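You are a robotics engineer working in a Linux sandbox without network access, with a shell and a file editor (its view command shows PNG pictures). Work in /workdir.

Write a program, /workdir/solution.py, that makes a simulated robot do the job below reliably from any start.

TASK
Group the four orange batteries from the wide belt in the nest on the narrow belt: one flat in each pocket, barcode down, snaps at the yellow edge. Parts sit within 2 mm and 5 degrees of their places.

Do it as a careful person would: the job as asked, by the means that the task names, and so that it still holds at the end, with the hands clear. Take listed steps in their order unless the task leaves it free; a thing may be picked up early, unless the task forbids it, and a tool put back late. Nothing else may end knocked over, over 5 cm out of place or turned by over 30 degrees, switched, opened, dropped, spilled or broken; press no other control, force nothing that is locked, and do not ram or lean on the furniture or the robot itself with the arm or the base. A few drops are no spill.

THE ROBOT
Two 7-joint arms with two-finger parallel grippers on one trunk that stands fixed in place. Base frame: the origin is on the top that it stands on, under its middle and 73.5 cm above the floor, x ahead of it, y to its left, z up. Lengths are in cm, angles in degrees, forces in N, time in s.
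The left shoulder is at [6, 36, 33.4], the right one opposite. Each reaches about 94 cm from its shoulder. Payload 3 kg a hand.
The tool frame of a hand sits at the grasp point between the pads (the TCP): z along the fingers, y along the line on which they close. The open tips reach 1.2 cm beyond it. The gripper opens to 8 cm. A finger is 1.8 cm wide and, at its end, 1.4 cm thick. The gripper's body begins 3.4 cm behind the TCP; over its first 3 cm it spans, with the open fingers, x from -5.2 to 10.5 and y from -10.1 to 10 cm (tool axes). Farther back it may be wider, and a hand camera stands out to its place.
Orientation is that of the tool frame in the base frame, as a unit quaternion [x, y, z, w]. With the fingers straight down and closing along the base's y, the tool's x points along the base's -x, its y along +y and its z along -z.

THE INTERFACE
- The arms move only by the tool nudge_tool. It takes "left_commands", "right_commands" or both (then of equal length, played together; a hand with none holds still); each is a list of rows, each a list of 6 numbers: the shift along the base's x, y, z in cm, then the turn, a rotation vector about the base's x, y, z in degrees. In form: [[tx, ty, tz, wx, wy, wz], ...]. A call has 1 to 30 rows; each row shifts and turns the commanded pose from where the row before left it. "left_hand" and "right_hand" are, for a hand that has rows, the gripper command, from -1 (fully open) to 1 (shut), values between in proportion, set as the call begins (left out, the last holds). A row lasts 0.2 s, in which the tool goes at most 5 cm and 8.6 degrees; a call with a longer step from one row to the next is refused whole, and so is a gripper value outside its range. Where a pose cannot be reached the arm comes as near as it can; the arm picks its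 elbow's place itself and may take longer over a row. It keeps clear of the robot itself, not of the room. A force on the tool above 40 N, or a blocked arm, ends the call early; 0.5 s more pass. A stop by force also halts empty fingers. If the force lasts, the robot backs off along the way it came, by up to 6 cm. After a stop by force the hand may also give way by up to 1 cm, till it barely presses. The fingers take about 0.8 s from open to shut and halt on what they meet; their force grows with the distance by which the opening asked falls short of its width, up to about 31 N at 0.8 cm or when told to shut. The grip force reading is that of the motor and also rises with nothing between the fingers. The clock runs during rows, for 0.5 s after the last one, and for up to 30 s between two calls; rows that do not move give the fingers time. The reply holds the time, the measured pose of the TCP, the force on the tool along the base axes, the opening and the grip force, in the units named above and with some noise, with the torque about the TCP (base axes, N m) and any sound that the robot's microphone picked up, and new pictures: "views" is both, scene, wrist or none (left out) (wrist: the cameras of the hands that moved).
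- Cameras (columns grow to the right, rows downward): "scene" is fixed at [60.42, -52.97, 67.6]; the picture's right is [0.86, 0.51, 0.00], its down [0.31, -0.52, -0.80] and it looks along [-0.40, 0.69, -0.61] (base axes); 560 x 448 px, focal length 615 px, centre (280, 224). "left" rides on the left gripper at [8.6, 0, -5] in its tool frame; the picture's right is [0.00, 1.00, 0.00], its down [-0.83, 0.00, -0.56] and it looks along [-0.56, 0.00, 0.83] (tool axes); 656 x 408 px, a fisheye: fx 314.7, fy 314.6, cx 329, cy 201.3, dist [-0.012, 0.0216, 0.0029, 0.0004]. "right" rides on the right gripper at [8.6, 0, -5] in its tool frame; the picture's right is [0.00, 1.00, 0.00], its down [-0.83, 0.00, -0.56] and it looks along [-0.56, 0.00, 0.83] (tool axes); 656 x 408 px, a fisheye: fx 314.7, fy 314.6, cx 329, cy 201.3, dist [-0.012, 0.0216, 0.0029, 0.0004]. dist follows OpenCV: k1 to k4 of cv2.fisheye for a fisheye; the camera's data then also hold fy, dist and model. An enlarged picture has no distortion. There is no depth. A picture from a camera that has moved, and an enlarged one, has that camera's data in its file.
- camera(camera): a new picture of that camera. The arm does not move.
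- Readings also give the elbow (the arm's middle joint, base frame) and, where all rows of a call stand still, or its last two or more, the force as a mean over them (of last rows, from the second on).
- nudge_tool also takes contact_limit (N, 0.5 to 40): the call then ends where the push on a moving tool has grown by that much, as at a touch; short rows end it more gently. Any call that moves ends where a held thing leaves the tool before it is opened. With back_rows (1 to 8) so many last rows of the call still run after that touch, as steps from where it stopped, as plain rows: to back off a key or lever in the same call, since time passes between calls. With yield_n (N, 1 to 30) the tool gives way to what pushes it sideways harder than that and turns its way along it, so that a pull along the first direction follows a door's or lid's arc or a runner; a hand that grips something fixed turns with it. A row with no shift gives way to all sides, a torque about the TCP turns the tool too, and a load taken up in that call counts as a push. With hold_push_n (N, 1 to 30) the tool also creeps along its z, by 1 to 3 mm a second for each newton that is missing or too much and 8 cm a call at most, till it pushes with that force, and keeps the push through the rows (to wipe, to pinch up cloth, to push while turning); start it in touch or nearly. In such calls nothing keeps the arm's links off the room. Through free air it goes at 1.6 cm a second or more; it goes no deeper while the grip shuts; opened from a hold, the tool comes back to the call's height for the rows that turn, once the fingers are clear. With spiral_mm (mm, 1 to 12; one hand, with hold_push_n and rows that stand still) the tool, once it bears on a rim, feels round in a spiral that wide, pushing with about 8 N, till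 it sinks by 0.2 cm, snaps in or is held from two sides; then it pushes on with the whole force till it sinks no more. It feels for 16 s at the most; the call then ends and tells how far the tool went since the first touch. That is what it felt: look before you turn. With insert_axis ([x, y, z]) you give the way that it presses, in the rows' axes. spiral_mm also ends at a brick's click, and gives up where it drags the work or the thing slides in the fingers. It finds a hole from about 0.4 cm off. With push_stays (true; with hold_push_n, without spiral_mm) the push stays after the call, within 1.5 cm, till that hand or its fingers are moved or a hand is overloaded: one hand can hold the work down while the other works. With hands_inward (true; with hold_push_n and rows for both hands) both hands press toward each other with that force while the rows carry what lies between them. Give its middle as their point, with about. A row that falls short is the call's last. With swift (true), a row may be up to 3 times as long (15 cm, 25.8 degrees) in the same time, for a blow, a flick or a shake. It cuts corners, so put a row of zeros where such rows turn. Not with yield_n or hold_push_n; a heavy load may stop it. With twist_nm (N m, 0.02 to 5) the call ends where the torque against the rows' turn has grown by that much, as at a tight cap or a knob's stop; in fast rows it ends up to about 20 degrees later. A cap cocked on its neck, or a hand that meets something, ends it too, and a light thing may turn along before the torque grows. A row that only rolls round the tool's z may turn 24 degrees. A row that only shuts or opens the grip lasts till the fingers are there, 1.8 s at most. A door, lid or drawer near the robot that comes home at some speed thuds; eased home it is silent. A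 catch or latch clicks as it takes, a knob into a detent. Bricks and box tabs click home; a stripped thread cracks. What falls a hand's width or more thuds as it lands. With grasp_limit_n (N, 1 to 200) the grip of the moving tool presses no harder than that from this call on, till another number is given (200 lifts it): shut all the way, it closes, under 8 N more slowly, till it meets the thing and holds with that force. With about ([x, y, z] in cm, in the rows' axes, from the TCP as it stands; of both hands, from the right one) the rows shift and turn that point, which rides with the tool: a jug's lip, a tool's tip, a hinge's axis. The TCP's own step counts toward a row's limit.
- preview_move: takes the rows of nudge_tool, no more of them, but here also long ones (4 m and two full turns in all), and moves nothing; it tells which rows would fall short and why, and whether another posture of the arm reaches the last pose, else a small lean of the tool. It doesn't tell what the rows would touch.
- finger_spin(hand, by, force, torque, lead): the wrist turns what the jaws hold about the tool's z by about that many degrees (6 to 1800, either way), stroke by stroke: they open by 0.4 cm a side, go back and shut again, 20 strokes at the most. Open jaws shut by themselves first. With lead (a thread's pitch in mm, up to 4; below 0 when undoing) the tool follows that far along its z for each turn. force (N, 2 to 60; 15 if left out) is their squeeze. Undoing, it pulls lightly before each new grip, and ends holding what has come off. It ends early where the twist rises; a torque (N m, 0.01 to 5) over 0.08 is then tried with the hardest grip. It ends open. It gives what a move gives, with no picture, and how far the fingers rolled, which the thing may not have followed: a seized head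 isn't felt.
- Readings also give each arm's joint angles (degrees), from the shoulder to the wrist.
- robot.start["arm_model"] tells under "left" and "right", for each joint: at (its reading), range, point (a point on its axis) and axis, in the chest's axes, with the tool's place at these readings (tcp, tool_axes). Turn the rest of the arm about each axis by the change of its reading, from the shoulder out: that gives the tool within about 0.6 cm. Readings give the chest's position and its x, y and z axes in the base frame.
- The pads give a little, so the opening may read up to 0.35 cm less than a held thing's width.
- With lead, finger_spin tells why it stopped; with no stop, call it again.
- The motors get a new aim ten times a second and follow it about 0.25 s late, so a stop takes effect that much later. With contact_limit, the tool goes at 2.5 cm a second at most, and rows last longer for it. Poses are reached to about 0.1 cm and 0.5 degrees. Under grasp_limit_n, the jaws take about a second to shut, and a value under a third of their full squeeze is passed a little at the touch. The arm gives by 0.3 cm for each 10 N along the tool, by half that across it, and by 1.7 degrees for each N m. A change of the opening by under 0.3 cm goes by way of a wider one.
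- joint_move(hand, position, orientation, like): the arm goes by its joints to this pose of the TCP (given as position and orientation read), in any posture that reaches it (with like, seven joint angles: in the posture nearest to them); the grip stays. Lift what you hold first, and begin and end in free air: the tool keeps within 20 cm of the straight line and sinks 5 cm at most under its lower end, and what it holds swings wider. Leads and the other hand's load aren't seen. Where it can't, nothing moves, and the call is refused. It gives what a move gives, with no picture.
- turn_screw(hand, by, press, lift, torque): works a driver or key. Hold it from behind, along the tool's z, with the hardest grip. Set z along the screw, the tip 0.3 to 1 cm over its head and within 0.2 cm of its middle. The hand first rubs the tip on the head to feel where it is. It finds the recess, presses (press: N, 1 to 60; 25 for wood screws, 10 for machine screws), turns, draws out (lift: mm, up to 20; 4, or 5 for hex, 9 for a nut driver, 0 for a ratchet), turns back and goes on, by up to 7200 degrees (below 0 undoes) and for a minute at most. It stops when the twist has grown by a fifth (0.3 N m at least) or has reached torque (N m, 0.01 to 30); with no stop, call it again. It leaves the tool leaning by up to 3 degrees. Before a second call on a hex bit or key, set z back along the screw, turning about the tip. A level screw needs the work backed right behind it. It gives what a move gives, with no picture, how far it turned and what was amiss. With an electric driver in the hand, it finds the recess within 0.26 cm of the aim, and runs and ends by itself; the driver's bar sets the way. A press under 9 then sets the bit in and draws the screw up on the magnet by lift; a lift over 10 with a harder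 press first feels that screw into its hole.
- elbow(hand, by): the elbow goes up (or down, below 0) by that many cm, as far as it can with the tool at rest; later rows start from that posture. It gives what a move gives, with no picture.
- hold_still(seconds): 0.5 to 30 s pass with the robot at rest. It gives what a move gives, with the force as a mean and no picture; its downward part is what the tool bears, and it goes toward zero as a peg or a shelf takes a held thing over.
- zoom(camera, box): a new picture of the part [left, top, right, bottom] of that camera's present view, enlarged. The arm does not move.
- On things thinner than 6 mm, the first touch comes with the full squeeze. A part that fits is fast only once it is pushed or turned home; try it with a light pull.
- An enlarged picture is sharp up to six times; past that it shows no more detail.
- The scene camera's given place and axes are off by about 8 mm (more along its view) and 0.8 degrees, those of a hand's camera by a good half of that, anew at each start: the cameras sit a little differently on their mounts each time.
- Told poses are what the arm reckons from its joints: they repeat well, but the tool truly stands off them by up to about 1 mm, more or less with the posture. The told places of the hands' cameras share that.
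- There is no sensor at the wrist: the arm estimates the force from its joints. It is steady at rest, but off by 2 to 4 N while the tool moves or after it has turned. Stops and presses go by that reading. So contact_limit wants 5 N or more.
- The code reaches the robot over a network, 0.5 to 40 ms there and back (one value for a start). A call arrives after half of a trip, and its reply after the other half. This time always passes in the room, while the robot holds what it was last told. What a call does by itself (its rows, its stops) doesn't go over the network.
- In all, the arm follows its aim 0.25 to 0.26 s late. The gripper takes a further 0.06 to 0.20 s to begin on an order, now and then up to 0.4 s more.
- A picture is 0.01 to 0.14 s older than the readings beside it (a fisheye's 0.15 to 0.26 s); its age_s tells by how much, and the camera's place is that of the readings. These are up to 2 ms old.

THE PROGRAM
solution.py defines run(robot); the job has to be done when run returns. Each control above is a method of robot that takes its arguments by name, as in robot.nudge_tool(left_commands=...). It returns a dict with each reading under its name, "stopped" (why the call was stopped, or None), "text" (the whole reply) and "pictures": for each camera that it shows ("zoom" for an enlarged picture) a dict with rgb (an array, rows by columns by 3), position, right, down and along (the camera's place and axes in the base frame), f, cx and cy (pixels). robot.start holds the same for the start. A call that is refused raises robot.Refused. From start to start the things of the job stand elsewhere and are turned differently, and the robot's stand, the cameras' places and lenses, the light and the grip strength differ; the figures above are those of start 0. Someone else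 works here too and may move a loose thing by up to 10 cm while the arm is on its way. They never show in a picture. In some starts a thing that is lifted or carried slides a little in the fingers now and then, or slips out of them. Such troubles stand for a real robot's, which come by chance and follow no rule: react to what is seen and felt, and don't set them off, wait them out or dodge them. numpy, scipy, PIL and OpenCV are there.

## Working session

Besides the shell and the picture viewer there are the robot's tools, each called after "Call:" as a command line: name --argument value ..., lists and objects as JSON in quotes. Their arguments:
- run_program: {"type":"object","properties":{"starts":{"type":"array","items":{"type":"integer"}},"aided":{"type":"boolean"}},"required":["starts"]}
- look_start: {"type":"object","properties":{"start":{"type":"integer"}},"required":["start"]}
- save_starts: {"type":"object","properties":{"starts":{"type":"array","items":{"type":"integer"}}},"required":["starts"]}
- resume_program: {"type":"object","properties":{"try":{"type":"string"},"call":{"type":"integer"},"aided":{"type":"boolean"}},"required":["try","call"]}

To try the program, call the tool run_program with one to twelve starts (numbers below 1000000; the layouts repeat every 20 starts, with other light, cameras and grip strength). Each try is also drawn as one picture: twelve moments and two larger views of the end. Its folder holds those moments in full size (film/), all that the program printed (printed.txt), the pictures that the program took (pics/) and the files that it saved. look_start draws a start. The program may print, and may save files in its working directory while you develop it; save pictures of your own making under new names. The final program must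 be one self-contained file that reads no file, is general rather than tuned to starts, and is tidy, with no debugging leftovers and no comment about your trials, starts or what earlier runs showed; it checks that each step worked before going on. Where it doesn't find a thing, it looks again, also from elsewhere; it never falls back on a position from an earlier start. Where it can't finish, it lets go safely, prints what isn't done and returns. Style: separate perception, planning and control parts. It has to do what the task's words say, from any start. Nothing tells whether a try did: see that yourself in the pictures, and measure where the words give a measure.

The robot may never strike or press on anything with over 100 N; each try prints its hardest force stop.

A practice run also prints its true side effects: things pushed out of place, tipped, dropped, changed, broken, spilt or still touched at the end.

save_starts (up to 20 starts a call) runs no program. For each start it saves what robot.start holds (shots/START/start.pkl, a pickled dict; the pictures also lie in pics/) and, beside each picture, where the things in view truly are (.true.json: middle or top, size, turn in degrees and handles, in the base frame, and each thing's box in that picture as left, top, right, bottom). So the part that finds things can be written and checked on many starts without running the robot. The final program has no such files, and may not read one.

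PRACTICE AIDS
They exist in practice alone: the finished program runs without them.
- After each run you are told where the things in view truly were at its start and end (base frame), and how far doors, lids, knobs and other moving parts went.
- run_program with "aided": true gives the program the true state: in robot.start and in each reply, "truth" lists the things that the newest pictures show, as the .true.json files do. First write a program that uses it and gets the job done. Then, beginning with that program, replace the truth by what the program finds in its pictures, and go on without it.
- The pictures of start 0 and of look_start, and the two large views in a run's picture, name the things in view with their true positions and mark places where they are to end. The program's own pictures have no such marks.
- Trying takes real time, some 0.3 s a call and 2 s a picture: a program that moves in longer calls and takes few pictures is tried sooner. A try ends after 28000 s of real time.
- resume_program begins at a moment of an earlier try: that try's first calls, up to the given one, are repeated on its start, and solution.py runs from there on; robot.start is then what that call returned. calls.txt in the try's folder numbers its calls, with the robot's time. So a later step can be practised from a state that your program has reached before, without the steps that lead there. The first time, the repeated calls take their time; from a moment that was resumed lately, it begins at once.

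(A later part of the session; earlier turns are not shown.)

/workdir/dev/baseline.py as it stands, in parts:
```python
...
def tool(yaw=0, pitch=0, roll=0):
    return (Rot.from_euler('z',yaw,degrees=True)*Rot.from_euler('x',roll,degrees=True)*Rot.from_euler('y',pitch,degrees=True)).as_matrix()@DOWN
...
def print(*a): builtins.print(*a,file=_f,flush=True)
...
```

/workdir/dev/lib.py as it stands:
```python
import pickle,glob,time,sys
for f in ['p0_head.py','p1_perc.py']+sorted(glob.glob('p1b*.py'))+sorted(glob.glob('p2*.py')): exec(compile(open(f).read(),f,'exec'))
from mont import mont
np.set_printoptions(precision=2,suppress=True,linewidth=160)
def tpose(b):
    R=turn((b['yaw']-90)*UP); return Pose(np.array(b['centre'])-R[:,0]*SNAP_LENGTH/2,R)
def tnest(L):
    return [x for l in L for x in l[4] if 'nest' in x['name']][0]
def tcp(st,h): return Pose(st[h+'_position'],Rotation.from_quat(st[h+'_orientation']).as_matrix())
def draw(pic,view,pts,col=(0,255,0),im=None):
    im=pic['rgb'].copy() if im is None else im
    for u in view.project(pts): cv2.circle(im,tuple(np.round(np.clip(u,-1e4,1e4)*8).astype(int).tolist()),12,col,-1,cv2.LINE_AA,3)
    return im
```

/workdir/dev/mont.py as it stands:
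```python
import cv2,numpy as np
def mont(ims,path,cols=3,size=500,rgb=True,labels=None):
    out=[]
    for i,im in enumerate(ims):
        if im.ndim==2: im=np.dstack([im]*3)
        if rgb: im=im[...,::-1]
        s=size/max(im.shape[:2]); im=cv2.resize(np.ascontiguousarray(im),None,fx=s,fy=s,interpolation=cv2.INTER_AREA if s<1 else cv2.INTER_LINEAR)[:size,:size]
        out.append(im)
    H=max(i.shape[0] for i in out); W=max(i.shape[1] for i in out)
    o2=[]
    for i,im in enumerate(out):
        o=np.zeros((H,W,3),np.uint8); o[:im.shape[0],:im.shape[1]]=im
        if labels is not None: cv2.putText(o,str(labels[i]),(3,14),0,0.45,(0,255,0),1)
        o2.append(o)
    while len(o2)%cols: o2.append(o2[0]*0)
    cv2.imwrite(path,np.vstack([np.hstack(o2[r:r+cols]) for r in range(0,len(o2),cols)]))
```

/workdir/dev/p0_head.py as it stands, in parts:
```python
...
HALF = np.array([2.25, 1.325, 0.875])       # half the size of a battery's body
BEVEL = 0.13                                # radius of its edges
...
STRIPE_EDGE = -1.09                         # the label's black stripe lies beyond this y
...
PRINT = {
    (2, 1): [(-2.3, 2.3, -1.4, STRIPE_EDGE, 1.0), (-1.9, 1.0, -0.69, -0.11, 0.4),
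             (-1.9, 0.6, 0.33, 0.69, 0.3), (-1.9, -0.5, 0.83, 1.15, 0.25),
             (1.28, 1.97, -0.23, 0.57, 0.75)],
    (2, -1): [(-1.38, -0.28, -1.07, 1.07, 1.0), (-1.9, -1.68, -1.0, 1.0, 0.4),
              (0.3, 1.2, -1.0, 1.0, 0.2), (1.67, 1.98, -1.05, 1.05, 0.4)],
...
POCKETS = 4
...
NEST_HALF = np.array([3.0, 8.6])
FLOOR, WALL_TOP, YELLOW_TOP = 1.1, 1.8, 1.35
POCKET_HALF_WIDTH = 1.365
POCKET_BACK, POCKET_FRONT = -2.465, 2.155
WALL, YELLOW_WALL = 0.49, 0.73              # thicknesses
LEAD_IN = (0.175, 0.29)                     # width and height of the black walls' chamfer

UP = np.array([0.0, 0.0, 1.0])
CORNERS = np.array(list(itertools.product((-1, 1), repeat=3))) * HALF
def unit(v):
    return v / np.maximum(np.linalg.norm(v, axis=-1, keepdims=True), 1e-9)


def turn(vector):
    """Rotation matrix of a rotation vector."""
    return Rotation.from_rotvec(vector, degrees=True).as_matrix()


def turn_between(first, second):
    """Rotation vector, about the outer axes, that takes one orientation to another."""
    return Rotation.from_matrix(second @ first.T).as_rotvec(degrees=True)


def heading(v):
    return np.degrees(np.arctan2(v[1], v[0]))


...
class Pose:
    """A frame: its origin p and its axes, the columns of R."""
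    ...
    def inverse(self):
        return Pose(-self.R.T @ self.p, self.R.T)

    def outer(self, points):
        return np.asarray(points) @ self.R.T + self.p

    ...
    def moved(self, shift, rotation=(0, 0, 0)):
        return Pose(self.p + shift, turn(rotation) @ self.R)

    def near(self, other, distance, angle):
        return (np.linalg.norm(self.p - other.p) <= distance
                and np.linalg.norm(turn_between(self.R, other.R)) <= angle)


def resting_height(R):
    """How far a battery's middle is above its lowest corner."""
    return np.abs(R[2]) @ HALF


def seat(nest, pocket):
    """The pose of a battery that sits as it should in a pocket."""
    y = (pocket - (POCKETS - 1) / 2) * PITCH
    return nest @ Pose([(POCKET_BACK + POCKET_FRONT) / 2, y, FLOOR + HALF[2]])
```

View /tmp/m.png

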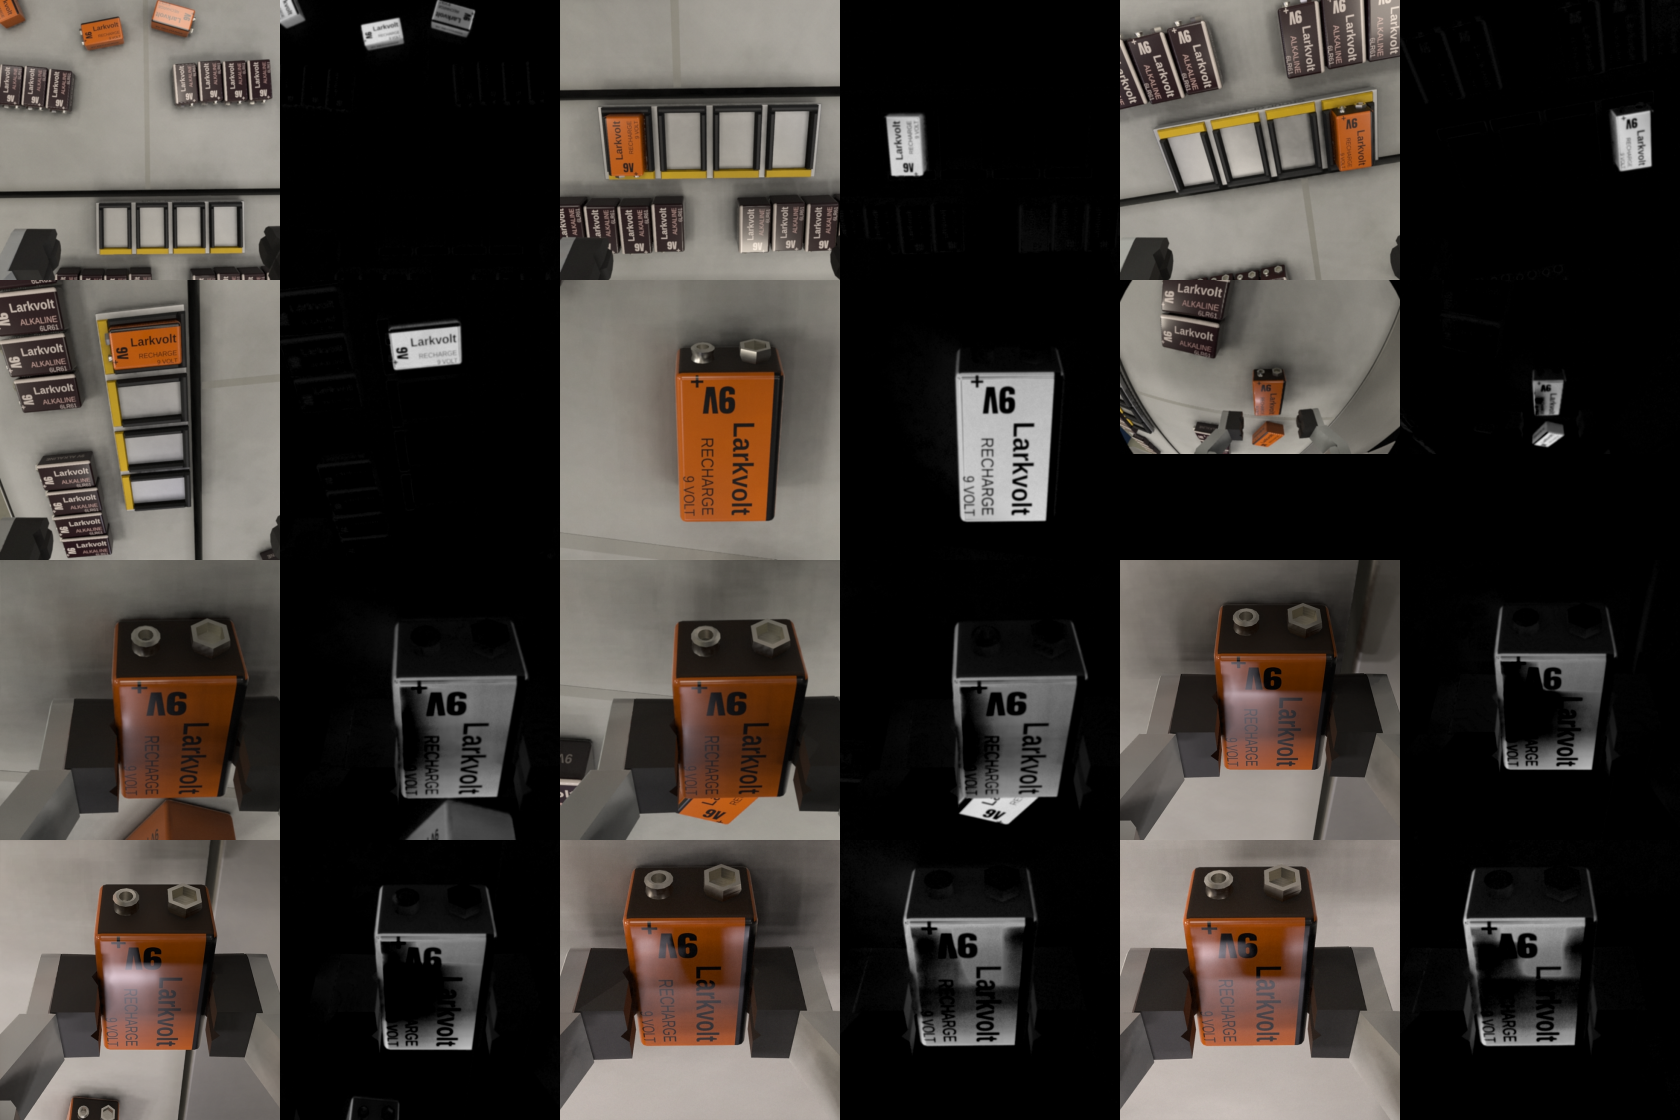

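```bash
cd /workdir/dev; cat >> p0_head.py <<'E'
E
python - <<'E'
s=open('p0_head.py').read()
s=s.replace('''def resting_height(R):''','''class Grid:
    """Square cells on a level rectangle."""

    def __init__(self, low, high, step):
        self.step = step
        ranges = (np.arange(a, b + step / 2, step) for a, b in zip(low[:2], high[:2]))
        self.xy = np.stack(np.meshgrid(*ranges, indexing="ij"), axis=-1)
        self.shape = self.xy.shape[:2]

    def points(self, z):
        return np.dstack([self.xy, np.full(self.shape, z)])

    def cells(self, points):
        index = np.round((np.asarray(points)[..., :2] - self.xy[0, 0]) / self.step).astype(int)
        return tuple(np.clip(index[..., k], 0, self.shape[k] - 1) for k in (0, 1))


def trace(pose, eye, rays, half=HALF):
    """Rays against a box: which ones hit, the axis of the face and the spot in the box's frame."""
    origin, directions = pose.inner(eye), rays @ pose.R + 1e-12
    enter = (-np.sign(directions) * half - origin) / directions
    leave = (np.sign(directions) * half - origin) / directions
    depth = enter.max(-1)
    return depth < leave.min(-1), enter.argmax(-1), origin + directions * depth[..., None]


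def levelled(R):
    """The orientation in which a battery comes to rest from this one."""
    axis = np.abs(R[2]).argmax()
    upper = R[:, axis] * np.sign(R[2, axis])
    return turn(unit(np.cross(upper, UP)) * np.degrees(np.arccos(min(upper[2], 1)))) @ R


def resting_height(R):''')
s=s.replace('''UP = np.array([0.0, 0.0, 1.0])''','''FINGER_TIP, FINGER_HALF_WIDTH, FINGER_THICKNESS = 1.2, 0.9, 1.4

UP = np.array([0.0, 0.0, 1.0])''')
s=s.replace('''class Grid:''','''HAND_CAMERA = Pose([8.6, 0, -5.08], turn([0, -34.2, 0]) @ turn([0, 0, 90]))    # in the tool's frame


class Grid:''')
open('p0_head.py','w').write(s)
E
cat > p1_perc.py <<'E'
# ======================================================================================
# Perception
# ======================================================================================

class View:
    """A white-balanced picture of a hand's camera; mount corrects the camera's told place."""

    def __init__(self, picture, mount=Pose()):
        axes = np.column_stack([picture["right"], picture["down"], picture["along"]])
        self.told = Pose(picture["position"], Rotation.from_matrix(axes).as_matrix())
        self.tool = self.told @ HAND_CAMERA.inverse()
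        self.camera = self.told @ mount
        self.focal = np.array([picture["f"], picture.get("fy", picture["f"])])
        self.centre = np.array([picture["cx"], picture["cy"]])
        self.distortion = picture["dist"] if picture.get("model") == "fisheye" else None
        rgb = cv2.GaussianBlur(np.asarray(picture["rgb"], np.float32), (0, 0), 0.8)
        self.size = np.array(rgb.shape[1::-1])
        some = rgb[::4, ::4].reshape(-1, 3)
        grey = some[(some.min(1) > 0.72 * some.max(1)) & (some.min(1) > 40) & (some.max(1) < 245)]
        if len(grey) > 50:
            rgb = rgb / np.median(grey / grey[:, 1:2], axis=0)
        red, green, blue = cv2.split(rgb)
        self.light, self.dark = red, -blue
        self.orange = np.clip(np.minimum.reduce([
            red - blue,
            2.2 * (red - 1.35 * green + 0.35 * blue),           # not yellow
            3.5 * (green - blue) + 0.7 * (red - 70)]), 0, None)  # not maroon
        self.purity = self.orange / (red + 30)
        self.yellow = np.clip(green - blue - 0.8 * np.abs(red - green), 0, None) / (green + 20)

    def project(self, points, camera=None):
        q = (camera or self.camera).inner(points)
        if self.distortion is None:
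            return q[..., :2] / np.maximum(q[..., 2:], 1e-3) * self.focal + self.centre
        theta = np.arctan2(np.linalg.norm(q[..., :2], axis=-1, keepdims=True), q[..., 2:])
        bent = theta * np.polyval([*self.distortion[::-1], 1], theta ** 2)
        return unit(q[..., :2]) * bent * self.focal + self.centre

    def inside(self, pixels):
        return np.all((pixels >= 1) & (pixels <= self.size - 2), axis=-1)

    def shows(self, points):
        """Which points lie in the picture, and not where the hand may hide them."""
        q = unit(self.camera.inner(points))
        tip = self.camera.inner(self.tool.outer([FINGER_HALF_WIDTH + 0.4, 0, FINGER_TIP]))
        return (self.inside(self.project(points)) & (q[..., 2] > 0.5)
                & (q[..., 1] * tip[2] < q[..., 2] * tip[1]))

    def scale(self, point):
        """Pixels per cm at a point."""
        return self.focal[0] / np.linalg.norm(point - self.camera.p)

    def at_height(self, point, z):
        """The point of that height which is seen in the same direction."""
        ray = point - self.camera.p
        return self.camera.p + ray * (z - self.camera.p[2]) / ray[2]


def sample(channel, pixels):
    return ndimage.map_coordinates(channel, [pixels[..., 1], pixels[..., 0]], order=1)


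def morph(mask, operation, size):
    disc = cv2.getStructuringElement(cv2.MORPH_ELLIPSE, (round(size) | 1,) * 2)
    return cv2.morphologyEx(mask.astype(np.uint8), operation, disc) > 0


# ---- fitting outlines ----------------------------------------------------------------

@dataclass
class Sighting:
    """A thing's pose, with points of its outline and the edges found for them in a view."""
    view: View
    pose: Pose
    points: np.ndarray
    pixels: np.ndarray
    normals: np.ndarray
    sought: int

    def misses(self, pose, camera=None):
        """How far, in cm at the thing, each point would lie beside its edge."""
        offsets = self.view.project(pose.outer(self.points), camera) - self.pixels
        return (offsets * self.normals).sum(1) / self.view.scale(self.pose.p)

    @property
    def quality(self):
        """The share of the outline that was found in its place."""
        margin = max(0.04, 1.2 / self.view.scale(self.pose.p))
        return (np.abs(self.misses(self.pose)) < margin).sum() / max(self.sought, 30)


def find_edges(view, channel, pose, outline, reach):
    """Seek, within reach across an outline, where the channel rises most going inward."""
    points, along, inward = outline
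    pixels = view.project(pose.outer(points))
    tangents = view.project(pose.outer(points + 0.05 * along)) - pixels
    normals = unit(tangents[:, ::-1] * [-1, 1])
    inner = view.project(pose.outer(points + 0.01 * inward)) - pixels
    normals *= np.sign((inner * normals).sum(1, keepdims=True))
    span = int(min(reach * view.scale(pose.p), 100)) + 3
    steps = np.arange(-span, span + 1)
    lines = pixels[:, None] + normals[:, None] * steps[:, None]
    profiles = np.mean([sample(channel, lines + k * tangents[:, None]) for k in (-1, 0, 1)], axis=0)
    slopes = ndimage.gaussian_filter1d(profiles, 1.0, axis=1, order=1, mode="nearest")
    rows, best = np.arange(len(points)), slopes[:, 1:-1].argmax(1) + 1
    before, peak, after = (slopes[rows, best + k] for k in (-1, 0, 1))
    offsets = steps[best] + 0.5 * (before - after) / np.minimum(before - 2 * peak + after, -1e-6)
    good = view.inside(lines).all(1) & (peak > 2.5) & (peak >= before) & (peak >= after)
    found = pixels + normals * offsets[:, None]
    return Sighting(view, pose, points[good], found[good], normals[good], len(points))


def tamed(misses, reach):
    """Residuals for least squares in which wrongly matched edges count little."""
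    return np.sign(misses) * np.sqrt(np.log1p((3 * misses / reach) ** 2))


def best_fit(residuals, x):
    return x + least_squares(lambda step: residuals(x + step), 0 * x, max_nfev=15, ftol=1e-4).x


def fit_outline(view, channel, outline, guess, leeway, axes, reaches):
    """Refine a pose; leeway tells how readily it may shift along and turn about the axes."""
    def varied(x):
        return guess.moved(axes @ (x * units)[:3], axes @ (x * units)[3:])

    def residuals(x):
        return np.concatenate([tamed(sighting.misses(varied(x)), reach), x * units / leeway])

    change, units = np.zeros(6), np.minimum(leeway, [0.3, 0.3, 0.3, 8, 8, 8])
    for reach in reaches:
        sighting = find_edges(view, channel, varied(change), outline(varied(change)), reach)
        change = best_fit(residuals, change)
    sighting.pose = varied(change)
    return sighting


# ---- the nest ------------------------------------------------------------------------

def nest_walls():
    """Each wall as (axis it runs along, its middle, its two faces, is it the yellow one)."""
    for pocket in range(POCKETS):
        x, y, _ = seat(Pose(), pocket).p
        yield 0, x, y - POCKET_HALF_WIDTH - WALL, y - POCKET_HALF_WIDTH, False
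        yield 0, x, y + POCKET_HALF_WIDTH, y + POCKET_HALF_WIDTH + WALL, False
        yield 1, y, POCKET_BACK - WALL, POCKET_BACK, False
        yield 1, y, POCKET_FRONT, POCKET_FRONT + YELLOW_WALL, True


def nest_template(yaw, step):
    """The nest from above, as darkness and yellowness, scaled to score 1 on itself."""
    reach = round(9.3 / step)
    edge = np.full(2, (reach + 1 / 3) * step)
    spots = (Grid(-edge, edge, step / 3).points(0) @ turn(yaw * UP))[..., :2]
    look = np.zeros(spots.shape, np.float32)
    for axis, middle, low, high, yellow in nest_walls():
        along, across = spots[..., axis], spots[..., 1 - axis]
        wall = (np.abs(along - middle) < (2.3, 1.85)[axis]) & (across > low) & (across < high)
        look[wall, int(yellow)] = 1 + yellow
    plate = np.all(np.abs(spots) < NEST_HALF + 0.3, axis=-1)
    look[plate] -= look[plate].mean(0)
    look = cv2.resize(look, (2 * reach + 1,) * 2, interpolation=cv2.INTER_AREA)
    return look / (look ** 2).sum()


def match_nest(view, grid, yaws, lifts=(0,)):
    """The nest's rough pose among these yaws and heights, or None."""
    images = []
    for lift in lifts:
        pixels = view.project(grid.points((FLOOR + WALL_TOP) / 2 + lift))
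        light, seen = sample(view.light, pixels), view.inside(pixels)
        if not seen.any():
            return None
        dark = seen * np.clip(1 - light / np.percentile(light[seen] + 1, 70), 0, 1)
        images.append(np.dstack([dark, np.minimum(5 * sample(view.yellow, pixels), 2)]))
    best_score, best = 0.35, None
    for yaw in yaws:
        template = nest_template(yaw, grid.step)
        for lift, image in zip(lifts, images):
            scores = cv2.matchTemplate(image.astype(np.float32), template, cv2.TM_CCORR)
            if scores.max() > best_score:
                cell = np.add(np.unravel_index(scores.argmax(), scores.shape), len(template) // 2)
                best_score, best = scores.max(), Pose([*grid.xy[tuple(cell)], lift], turn(yaw * UP))
    return best


def nest_outline(view, nest, batteries):
    """Points on the walls' contours that neither a battery nor the hand hides."""
    eye, rows = nest.inner(view.camera.p), []
    for axis, middle, low, high, yellow in nest_walls():
        top, (wide, deep) = (YELLOW_TOP, (0.04, 0.07)) if yellow else (WALL_TOP, LEAD_IN)
        section = np.array([[low, FLOOR], [low, top - deep], [low + wide, top],
                            [high - wide, top], [high, top - deep], [high, FLOOR]])
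        slant = (section[:, 0] - eye[1 - axis]) / (eye[2] - section[:, 1])
        along, across = np.eye(3)[axis], np.eye(3)[1 - axis]
        stations = np.linspace(-0.8, 0.8, 7) if axis else np.linspace(-1.6, 1.6, 9)
        for (side, z), sign in ((section[slant.argmin()], 1), (section[slant.argmax()], -1)):
            rows += [((middle + s) * along + side * across + z * UP, along, sign * across)
                     for s in stations]
    rows = np.array(rows)
    rows = rows[view.shows(nest.outer(rows[:, 0]))]
    for battery in batteries:
        rays = nest.outer(rows[:, 0]) - view.camera.p
        rows = rows[~trace(battery, view.camera.p, rays, HALF + 0.15)[0]]
    return rows.transpose(1, 0, 2)


def fit_nest(view, guess, batteries, leeway=(1, 1, 0.15, 0.2, 0.2, 2)):
    return fit_outline(view, view.dark, lambda nest: nest_outline(view, nest, batteries),
                       guess, leeway, np.eye(3), (0.3, 0.2, 0.12, 0.07))


def locate_nest(view, guess, batteries):
    """Sight the nest within some cm of a guess, in a view whose camera may be off; or None."""
    yaws = heading(guess.R[:, 0]) + np.arange(-6, 7, 1.5)
    rough = match_nest(view, Grid(guess.p - 15, guess.p + 15, 0.15), yaws, np.arange(-2, 2.1, 0.5))
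    sighting = rough and fit_nest(view, rough, batteries, (2, 2, 2, 1, 1, 5))
    return sighting if sighting and sighting.quality > 0.5 else None


def fit_mount(sightings):
    """The camera's true place on its mount, and the nest's pose, from sightings of the nest."""
    def varied(x):
        return Pose(x[:3], turn(x[3:6])), Pose([x[6], x[7], 0], turn(x[8] * UP))

    def residuals(x):
        mount, nest = varied(x)
        terms = [tamed(each.misses(nest, each.view.told @ mount), reach) for each in sightings]
        return np.concatenate(terms + [x[:6] * [6, 6, 2, 6, 6, 6]])

    first = sightings[0].pose
    state = np.r_[np.zeros(6), first.p[:2], heading(first.R[:, 0])]
    for reach in (1.0, 0.3, 0.12):
        state = best_fit(residuals, state)
    return varied(state)


# ---- batteries -----------------------------------------------------------------------

ANYHOW = (3, 3, 3, 30, 30, 30)
LYING = (3, 3, 0.002, 0.02, 0.02, 30)
GRIPPED = (1, 0.3, 1, 1, 10, 2)             # along the tool's axes
FACES_UP = [turn(v) for v in ([0, 0, 0], [180, 0, 0], [90, 0, 0], [-90, 0, 0], [0, -90, 0])]
TILTS = [turn(np.multiply(axis, angle)) for axis in ([1, 0, 0], [0, 1, 0])
         for angle in (-36, -18, 18, 36)]


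def paint(pose, eye, rays):
    """How orange a battery would look along each ray, and which rays hit it."""
    hit, face, spot = trace(pose, eye, rays)
    look = hit.astype(np.float32)
    sides = np.sign(pose.inner(eye))
    for (axis, side), marks in PRINT.items():
        if side == sides[axis]:
            u, v = (spot[..., k] for k in range(3) if k != axis)
            on_face = hit & (face == axis)
            for u0, u1, v0, v1, density in marks:
                look[on_face & (u > u0) & (u < u1) & (v > v0) & (v < v1)] = 1 - density
    return look, hit


class Patch:
    """An undistorted cut-out round a point: 1 where it is orange, whatever the light, else 0."""

    def __init__(self, view, point, radius, step, others=()):
        self.eye = view.camera.p
        ahead = point - self.eye
        right = unit(np.cross(view.camera.R[:, 1], ahead))
        down = unit(np.cross(ahead, right))
        count = 2 * round(radius / step) + 1
        fine = (np.arange(3 * count) - (3 * count - 1) / 2) * step / 3
        rays = ahead + fine[None, :, None] * right + fine[:, None, None] * down
        purity = sample(view.purity, view.project(self.eye + rays))
        level = ndimage.maximum_filter(ndimage.uniform_filter(purity, 3), round(2.1 / step) | 1)
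        look = np.clip(2 * purity / np.maximum(level, 0.22) - 0.6, 0, 1)
        self.look = cv2.resize(look, (count, count), interpolation=cv2.INTER_AREA)
        self.rays = rays[1::3, 1::3]
        for other in others:
            self.look[trace(other, self.eye, self.rays, HALF + 0.05)[0]] *= 0.45

    def match(self, pose):
        """Slide a battery, placed in the middle, over the patch: its best score and that ray."""
        border = len(self.look) // 5
        look, _ = paint(pose, self.eye, self.rays[border:-border, border:-border])
        scores = 2 * cv2.matchTemplate(self.look, look, cv2.TM_CCORR) - (look ** 2).sum()
        cell = np.add(np.unravel_index(scores.argmax(), scores.shape), len(look) // 2)
        return scores.max(), self.rays[tuple(cell)]

    def likeness(self, pose):
        """Correlation of a battery's print with the picture, 0 if its place is not orange."""
        look, hit = paint(pose, self.eye, self.rays)
        hit = ndimage.binary_erosion(hit)
        if hit.sum() < 50 or self.look[hit].mean() < 0.7 * look[hit].mean():
            return 0.0
        a, b = (cv2.GaussianBlur(np.where(hit, x - x[hit].mean(), 0), (0, 0), 1.3)[hit]
                for x in (look, self.look))
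        return float(a @ b / np.sqrt((a @ a + 0.1) * (b @ b + 0.1)))


def battery_outline(eye):
    """Points on the border of a battery's orange, as seen from a place in its own frame."""
    rows, axes = [], np.eye(3)
    for (a, b), sa, sb in itertools.product(itertools.permutations(range(3), 2), (-1, 1), (-1, 1)):
        # Go from face a over the rounded edge toward face b, till the orange ends or turns away.
        first, second, along = sa * axes[a], sb * axes[b], axes[3 - a - b]
        core = (first + second) * (HALF - BEVEL)
        u, v = (eye - core) @ first, (eye - core) @ second
        if (a, sa) == (0, 1) or u <= BEVEL:
            continue
        angle = np.arctan2(v, u) + np.arccos(BEVEL / np.hypot(u, v))
        if (b, sb) == (0, 1):
            angle = min(angle, END_BORDER)
        elif (a, sa, b, sb) == (1, -1, 2, 1):
            angle = min(angle, STRIPE_BORDER)
        if (a, sa, b, sb) == (2, 1, 1, -1):
            point = np.array([0, STRIPE_EDGE, HALF[2]])
        elif angle < np.pi / 2:
            point = core + BEVEL * (np.cos(angle) * first + np.sin(angle) * second)
        else:
            continue
        length = along @ HALF - 0.25
        rows += [(point + s * along, along, -second)
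                 for s in np.linspace(-length, length, round(12 * length))]
    return np.array(rows).reshape(-1, 3, 3).transpose(1, 0, 2)


def fit_battery(view, guess, leeway=ANYHOW, axes=np.eye(3)):
    return fit_outline(view, view.orange, lambda pose: battery_outline(pose.inner(view.camera.p)),
                       guess, leeway, axes, (0.5, 0.3, 0.15, 0.08))


def credit(sighting):
    """How well outline and print together bear a battery's sighting out, from 0 to 1."""
    pose = sighting.pose
    return sighting.quality * Patch(sighting.view, pose.p, 3.0, 0.1).likeness(pose)


def orange_spots(view, grid):
    """Rough places of the orange things in a view."""
    points = grid.points(1.3)
    orange = sample(view.purity, view.project(points)) > 0.2
    orange = morph(morph(orange, cv2.MORPH_CLOSE, 3), cv2.MORPH_OPEN, 1 / grid.step)
    labels, count = ndimage.label(orange)
    blobs = [points[labels == label + 1] for label in range(count)]
    return [blob.mean(0) for blob in blobs if 3 < len(blob) * grid.step ** 2 < 120]


def locate_battery(view, point, others=()):
    """The pose of the battery that shows near a point, however it lies; or None."""
    patch = Patch(view, point, 5.2, 0.13, others)
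    best_credit, best = 0.3, None
    for tilts, tries in (([np.eye(3)], 8), (TILTS, 24)):
        matches = []
        for face, tilt, yaw in itertools.product(FACES_UP, tilts, range(0, 360, 12)):
            R = turn(yaw * UP) @ tilt @ face
            z = resting_height(R) + 0.3
            score, ray = patch.match(Pose(view.at_height(point, z), R))
            matches.append((score, Pose(view.at_height(patch.eye + ray, z), R)))
        guesses = []
        for _, guess in sorted(matches, key=lambda match: -match[0]):
            if len(guesses) < tries and not any(guess.near(other, 1, 15) for other in guesses):
                guesses.append(guess)
        for sighting in (fit_battery(view, guess) for guess in guesses):
            known = any(sighting.pose.near(other, 1.2, 180) for other in others)
            if not known and -1.5 < sighting.pose.p[2] < 6.5 and credit(sighting) > best_credit:
                best_credit, best = credit(sighting), sighting
        if best_credit > 0.6:
            break
    return best and settled(best)


def settled(sighting):
    """A sighted battery's pose, made to lie on the belt if the picture agrees with that."""
    view, R = sighting.view, levelled(sighting.pose.R)
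    lying = Pose(view.at_height(sighting.pose.p, resting_height(R)), R)
    if lying.near(sighting.pose, 0.25 + 0.02 * np.linalg.norm(lying.p - view.camera.p), 10):
        return fit_battery(view, lying, LYING).pose
    return sighting.pose


def free_belt(view, grid):
    """The cells that a view shows to be free of all but orange things."""
    free = np.zeros(grid.shape, bool)
    for z in (0, 2 * HALF[2]):
        points = grid.points(z)
        pixels = view.project(points)
        light = np.log(sample(view.light, pixels) + 10)
        busy = ndimage.morphological_gradient(light, size=3) > 0.15
        busy &= ~morph(sample(view.purity, pixels) > 0.2, cv2.MORPH_DILATE, 1.7 / grid.step)
        busy = morph(morph(busy, cv2.MORPH_CLOSE, 2.2 / grid.step), cv2.MORPH_OPEN, 2.2 / grid.step)
        free |= view.shows(points) & ~morph(busy, cv2.MORPH_ERODE, 3)
    return free


END_BORDER, STRIPE_BORDER = 1.5, 0.4
E
cat > t_cal.py <<'E'
from lib import *
M={}
G=Grid((2,-65),(85,80),0.25)
for f in sorted(glob.glob('../runs/00[67]*/log.pkl')):
    L=pickle.load(open(f,'rb')); tn=tnest(L)
    t=time.time(); r=match_nest(View(L[0][2]),G,range(0,360,4)); print(f[12:19],'rough',r and (r.p[:2]-tn['centre'][:2],heading(r.R[:,0])),round(time.time()-t,1))
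    for h in('left','right'):
        ls=[l for l in L if l[0]=='nest' and l[1]==h]
        if h=='right': ls=ls[1:]
        if not ls: continue
        t=time.time(); V=[View(l[2]) for l in ls]
        bs=[tpose(b) for b in ls[0][4] if 'rech' in b['name']]
        S=[locate_nest(v,Pose([*tn['centre'][:2],0]),bs) for v in V]
        # yaw pinned for this data set
        def res(x):
            m=Pose(x[:3],turn(x[3:6])); n=Pose([x[6],x[7],0])
            return np.concatenate([tamed(s.misses(n,s.view.told@m),reach) for s in S]+[x[:6]*[3,3,1,3,3,3]])
        x=np.r_[np.zeros(6),tn['centre'][:2]]
        for reach in (1,.3,.1): x=best_fit(res,x)
        M[f,h]=(x[:3],turn(x[3:6]),np.r_[x[6:],0],np.eye(3))
        print('   ',h[0],x[6:]-tn['centre'][:2],x[:6],np.array([s.quality for s in S]),round(time.time()-t,1))
pickle.dump(M,open('mounts.pkl','wb'))
v=View(L[0][2]); T=tcp(L[0][3],'right'); print(v.tool.p-T.p,turn_between(v.tool.R,T.R))
E
python t_cal.py
```

```text
start0/ rough (array([-0.8,  0. ]), np.float64(0.0)) 1.2
    l [-0.07  0.16] [ 0.12 -0.25 -0.79 -0.43 -0.32 -0.53] [1.   0.89 0.96] 1.1
    r [0.01 0.02] [-0.03  0.02 -0.26 -0.02 -0.01 -0.01] [0.99 0.9  0.99] 1.0
start1/ rough (array([-0.3 , -4.75]), np.float64(0.0)) 1.2
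    l [ 0.06 -0.06] [-0.34  0.42  0.42  0.04 -0.56 -0.34] [1.   0.89 0.95] 1.0
    r [-0.04 -0.06] [ 0.33  0.05 -0.06  0.23 -0.09 -0.19] [1.   0.88 0.99] 1.0
start12 rough (array([-0.3, -0.5]), np.float64(0.0)) 1.1
    l [ 0.07 -0.05] [ 0.06 -0.02  1.57 -0.43 -0.15  0.05] [1.   0.89 0.98] 1.0
    r [-0.05 -0.01] [ 0.16 -0.18 -0.02 -0.69  0.23  0.17] [0.92 0.92 0.97] 1.0
start13 rough (array([-0.55, -0.25]), np.float64(0.0)) 1.2
    l [ 0.04 -0.05] [ 0.17  0.08  1.45  0.28 -0.04  0.38] [1.   0.89 0.92] 1.0
    r [-0.07 -0.03] [-0.01  0.14 -0.17  0.06 -0.06  0.43] [1.   0.92 0.97] 1.0
start15 rough (array([-1.05, -4.75]), np.float64(0.0)) 1.2
    l [ 0.03 -0.01] [ 0.36 -0.11  0.53 -0.31 -0.28  0.22] [0.99 0.89 0.94] 1.0
start16 rough (array([-0.3 , -0.25]), np.float64(0.0)) 1.2
    r [0.   0.11] [-0.29  0.17 -0.52  0.49  0.13 -0.02] [1.   0.89 1.  ] 1.0
start18 rough (array([0.2, 0.5]), np.float64(0.0)) 1.1
    l [-0.05  0.06] [ 0.13 -0.23  0.52  0.13 -0.28 -0.4 ] [1.   0.89 0.97] 1.0
    r [0.01 0.02] [-0.15 -0.17  0.63  0.51 -0.54 -0.13] [0.97 0.88 0.86] 1.0
start19 rough (array([ 0.95, -0.25]), np.float64(0.0)) 1.1
    l [0.11 0.06] [-0.27 -0.35 -0.78 -0.11  0.38  0.24] [1.   0.89 0.95] 1.0
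    r [ 0.02 -0.01] [-0.02 -0.65  0.04  0.5   0.39 -0.08] [0.93 0.8  0.83] 1.0
start3/ rough None 1.2
    l [-0.    0.06] [-0.11  0.15  0.05 -0.41 -0.12 -0.08] [1.   0.89 0.98] 1.0
    r [0.02 0.07] [-0.05  0.04  0.5   0.41 -0.2   0.18] [0.95 0.89 1.  ] 1.1
start4/ rough (array([-1.05, -0.25]), np.float64(0.0)) 1.2
    l [-0.01 -0.03] [ 0.35 -0.32 -0.81 -0.17 -0.28 -0.36] [0.97 0.89 0.97] 1.0
    r [-0.04 -0.07] [ 0.18  0.29  0.22 -0.46  0.3   0.29] [1.   0.82 0.83] 1.0
start5/ rough (array([-0.3,  0. ]), np.float64(0.0)) 1.2Traceback (most recent call last):
  File "/workdir/dev/t_cal.py", line 19, in <module>
    for reach in (1,.3,.1): x=best_fit(res,x)
                              ~~~~~~~~^^^^^^^
  File "p1_perc.py", line 119, in best_fit
    return x + least_squares(lambda step: residuals(x + step), 0 * x, max_nfev=15, ftol=1e-4).x
               ~~~~~~~~~~~~~^^^^^^^^^^^^^^^^^^^^^^^^^^^^^^^^^^^^^^^^^^^^^^^^^^^^^^^^^^^^^^^^^
    return func(*args, **kwargs)
    vector_fun = VectorFunction(
        fun_wrapped,
    ...<6 lines>...
        workers=workers
    )
    self._update_fun()
    ~~~~~~~~~~~~~~~~^^
    self.f = self.fun_wrapped(xp_copy(self.x))
             ~~~~~~~~~~~~~~~~^^^^^^^^^^^^^^^^^
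    return np.atleast_1d(self.fun(x))
                         ~~~~~~~~^^^
    return self.f(x, *self.args, **self.kwargs)
           ~~~~~~^^^^^^^^^^^^^^^^^^^^^^^^^^^^^^
  File "p1_perc.py", line 119, in <lambda>
    return x + least_squares(lambda step: residuals(x + step), 0 * x, max_nfev=15, ftol=1e-4).x
                                          ~~~~~~~~~^^^^^^^^^^
  File "/workdir/dev/t_cal.py", line 17, in res
    return np.concatenate([tamed(s.misses(n,s.view.told@m),reach) for s in S]+[x[:6]*[3,3,1,3,3,3]])
                                 ^^^^^^^^
AttributeError: 'NoneType' object has no attribute 'misses'
```

```bash
cd /workdir/dev; cat > t0.py <<'E'
from lib import *
ims=[];lab=[]
L=pickle.load(open('../runs/007_start3/log.pkl','rb')); ims.append(L[0][2]['rgb']); lab.append('3 survey')
L=pickle.load(open('../runs/007_start5/log.pkl','rb')); tn=tnest(L)
for l in [l for l in L if l[0]=='nest']:
    v=View(l[2]); g=Pose([*tn['centre'][:2],0])
    r=match_nest(v, Grid(g.p - 15, g.p + 15, 0.15), np.arange(-6,7,1.5), np.arange(-2, 2.1, 0.5))
    s=r and fit_nest(v,r,[],(2,2,2,1,1,5)); print(l[1],r and r.p, s and (s.pose.p,s.quality))
    ims.append(draw(l[2],v,s.pose.outer(s.points)) if s else l[2]['rgb']); lab.append(l[1])
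mont(ims,'/tmp/m.png',3,560,labels=lab)
E
python t0.py
```

```text
right [64.25 -6.45 -1.5 ] (array([64.3 , -6.45, -1.96]), np.float64(0.75))
left None None
left [ 63.05 -10.35  -0.5 ] (array([ 63.03, -10.33,  -0.22]), np.float64(0.890625))
left [ 63.65 -11.1   -0.5 ] (array([ 63.68, -11.19,  -0.37]), np.float64(0.9655172413793104))
```

View /tmp/m.png

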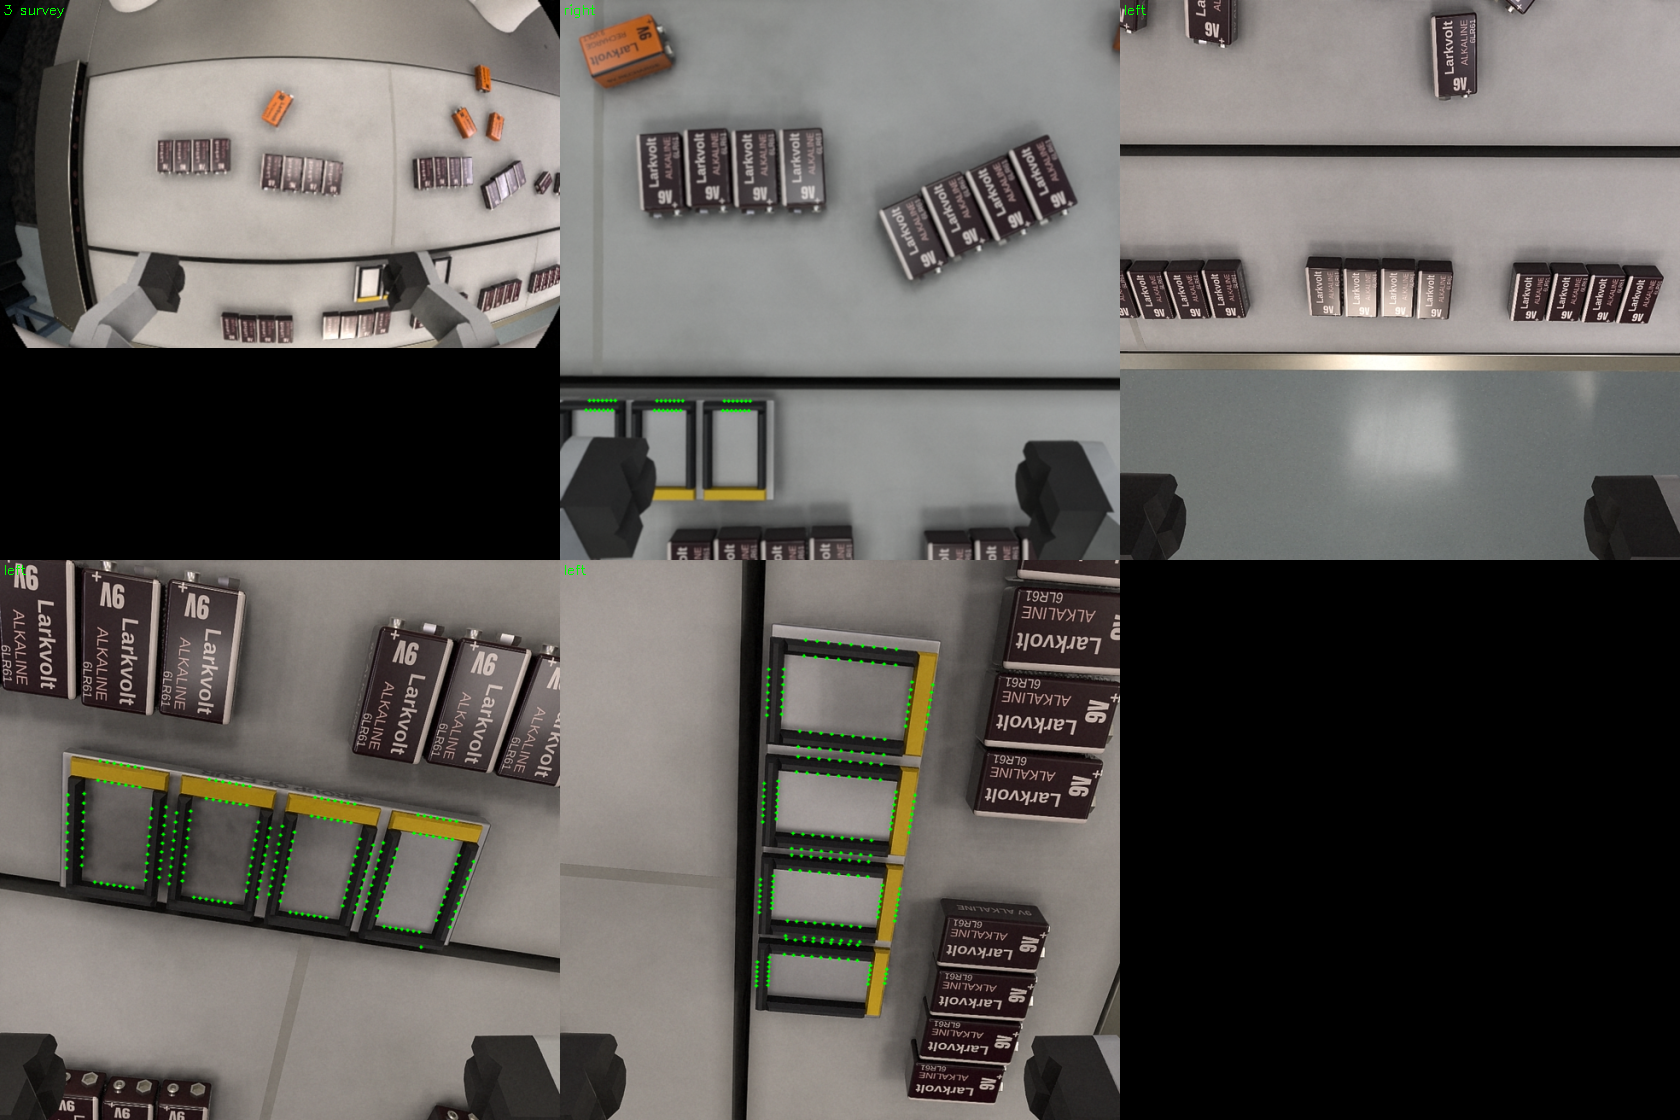

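```bash
cd /workdir/dev; python - <<'E'
s=open('p1_perc.py').read()
s=s.replace("return sighting if sighting and sighting.quality > 0.5 else None","return sighting if sighting and sighting.quality > 0.55 and sighting.sought > 70 else None")
open('p1_perc.py','w').write(s)
s=open('t_cal.py').read()
s=s.replace("        # yaw pinned","        S=[s for s in S if s]\n        # yaw pinned")
open('t_cal.py','w').write(s)
E
python t_cal.py | tail -12
cat > t_model.py <<'E'
from lib import *
import lib
M=pickle.load(open('mounts.pkl','rb'))
D=[]
for f in sorted(glob.glob('../runs/00[67]*/log.pkl')):
    L=pickle.load(open(f,'rb'))
    for i,l in enumerate(L):
        if not (l[0]=='bat' or (l[0]=='held' and L[i-1][0]!='held')): continue
        m=Pose(*M[f,l[1]][:2]); v=View(l[2],m); T=tcp(l[3],l[1])
        bs=[tpose(b) for b in l[4] if 'rech' in b['name']]
        if not bs: continue
        b=min(bs,key=lambda b:np.linalg.norm(b.p[:2]-T.p[:2])); b.p[2]=HALF[2]
        if np.linalg.norm(b.p[:2]-T.p[:2])>1: continue
        s=fit_battery(v,b,LYING); fl=int(b.R[:,0]@T.R[:,0]>0)
        mis=s.misses(s.pose)
        o=battery_outline(s.pose.inner(v.camera.p))
        for p,e in zip(s.points,mis):
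            k=np.linalg.norm(o[0]-p,axis=1).argmin(); key=tuple((np.sign(p)*(1-np.abs(o[1][k]))).astype(int).tolist())
            D.append((l[0],fl,key,e))
import collections
C=collections.defaultdict(list)
for a,b,c,e in D: C[a,b,c].append(e)
for k in sorted(C): print(k,len(C[k]),round(np.median(C[k]),3),round(np.std(C[k]),3))
E
python t_model.py
```

```text
start5/ rough (array([-0.3,  0. ]), np.float64(0.0)) 1.3
    l [-0.01  0.12] [ 0.19 -0.73 -0.57 -0.38 -0.03 -0.1 ] [0.89 0.97] 0.7
start6/ rough (array([-0.3,  1. ]), np.float64(0.0)) 1.2
    l [ 0.01 -0.04] [-0.18 -0.57 -0.22 -0.03  0.34 -0.21] [1.   0.88 0.96] 1.0
    r [-0.06  0.02] [-0.68 -0.26  0.35 -0.04 -0.08  0.75] [0.94 0.86 0.95] 1.0
start7/ rough (array([ 0.7 , -0.25]), np.float64(0.0)) 1.2
    l [ 0.   -0.02] [ 0.05 -0.05 -0.16  0.31 -0.17  0.1 ] [1.   0.89 0.97] 1.0
    r [0.03 0.01] [ 0.22 -0.28  0.97  0.62  0.18 -0.02] [0.86 0.81 0.82] 1.0
start8/ rough (array([-0.3,  0. ]), np.float64(0.0)) 1.2
    l [-0.04  0.01] [-0.32 -0.06  0.29 -0.33  0.17 -0.36] [0.98 0.89 0.97] 1.0
    r [0.03 0.  ] [ 0.01  0.32  0.49  0.03 -0.07 -0.22] [0.99 0.86 0.94] 1.0
[-0.02  0.05  0.01] [ 0.1  -0.01  0.12]
('bat', 0, (-1, -1, 0)) 312 -0.044 0.024
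('bat', 0, (-1, 0, -1)) 507 -0.007 0.007
('bat', 0, (-1, 1, 0)) 312 -0.016 0.027
('bat', 0, (0, -1, 1)) 936 -0.061 0.027
('bat', 0, (0, 1, 1)) 936 -0.029 0.029
('bat', 0, (1, 0, 1)) 507 -0.047 0.012
('bat', 1, (-1, 0, 1)) 182 -0.035 0.012
('bat', 1, (0, -1, 1)) 336 -0.009 0.01
('bat', 1, (0, 1, 1)) 336 -0.081 0.016
('bat', 1, (1, 0, 1)) 182 -0.011 0.003
('held', 0, (-1, -1, 0)) 287 0.001 0.026
('held', 0, (-1, 0, -1)) 456 -0.004 0.015
('held', 0, (-1, 1, 0)) 276 -0.067 0.035
('held', 0, (0, -1, 1)) 806 -0.016 0.029
('held', 0, (0, 1, 1)) 648 -0.099 0.05
('held', 0, (1, 0, 1)) 460 -0.076 0.019
('held', 1, (-1, 0, 1)) 168 -0.047 0.016
('held', 1, (0, -1, 1)) 291 -0.003 0.012
('held', 1, (0, 1, 1)) 183 -0.099 0.053
('held', 1, (1, 0, 1)) 168 -0.006 0.003
```

```bash
cd /workdir/dev; cat > t0.py <<'E'
from lib import *
M=pickle.load(open('mounts.pkl','rb'))
f='../runs/007_start12/log.pkl'; L=pickle.load(open(f,'rb')); ims=[]
for i,l in enumerate(L):
    if l[1]!='right' or not (l[0]=='bat' or (l[0]=='held' and L[i-1][0]!='held')): continue
    m=Pose(*M[f,l[1]][:2]); v=View(l[2],m); T=tcp(l[3],l[1])
    b=min([tpose(b) for b in l[4] if 'rech' in b['name']],key=lambda b:np.linalg.norm(b.p[:2]-T.p[:2])); b.p[2]=HALF[2]
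    s=fit_battery(v,b,LYING); im=draw(l[2],v,s.pose.outer(s.points[::2]))
    for u in s.pixels[1::2]: cv2.circle(im,tuple(np.round(u*8).astype(int).tolist()),8,(0,0,255),-1,cv2.LINE_AA,3)
    c=v.project(s.pose.p).astype(int); ims.append(im[max(c[1]-260,0):c[1]+230,c[0]-180:c[0]+180])
mont(ims,'/tmp/m.png',2,900)
E
python t0.py
```

```text
(no output)
```

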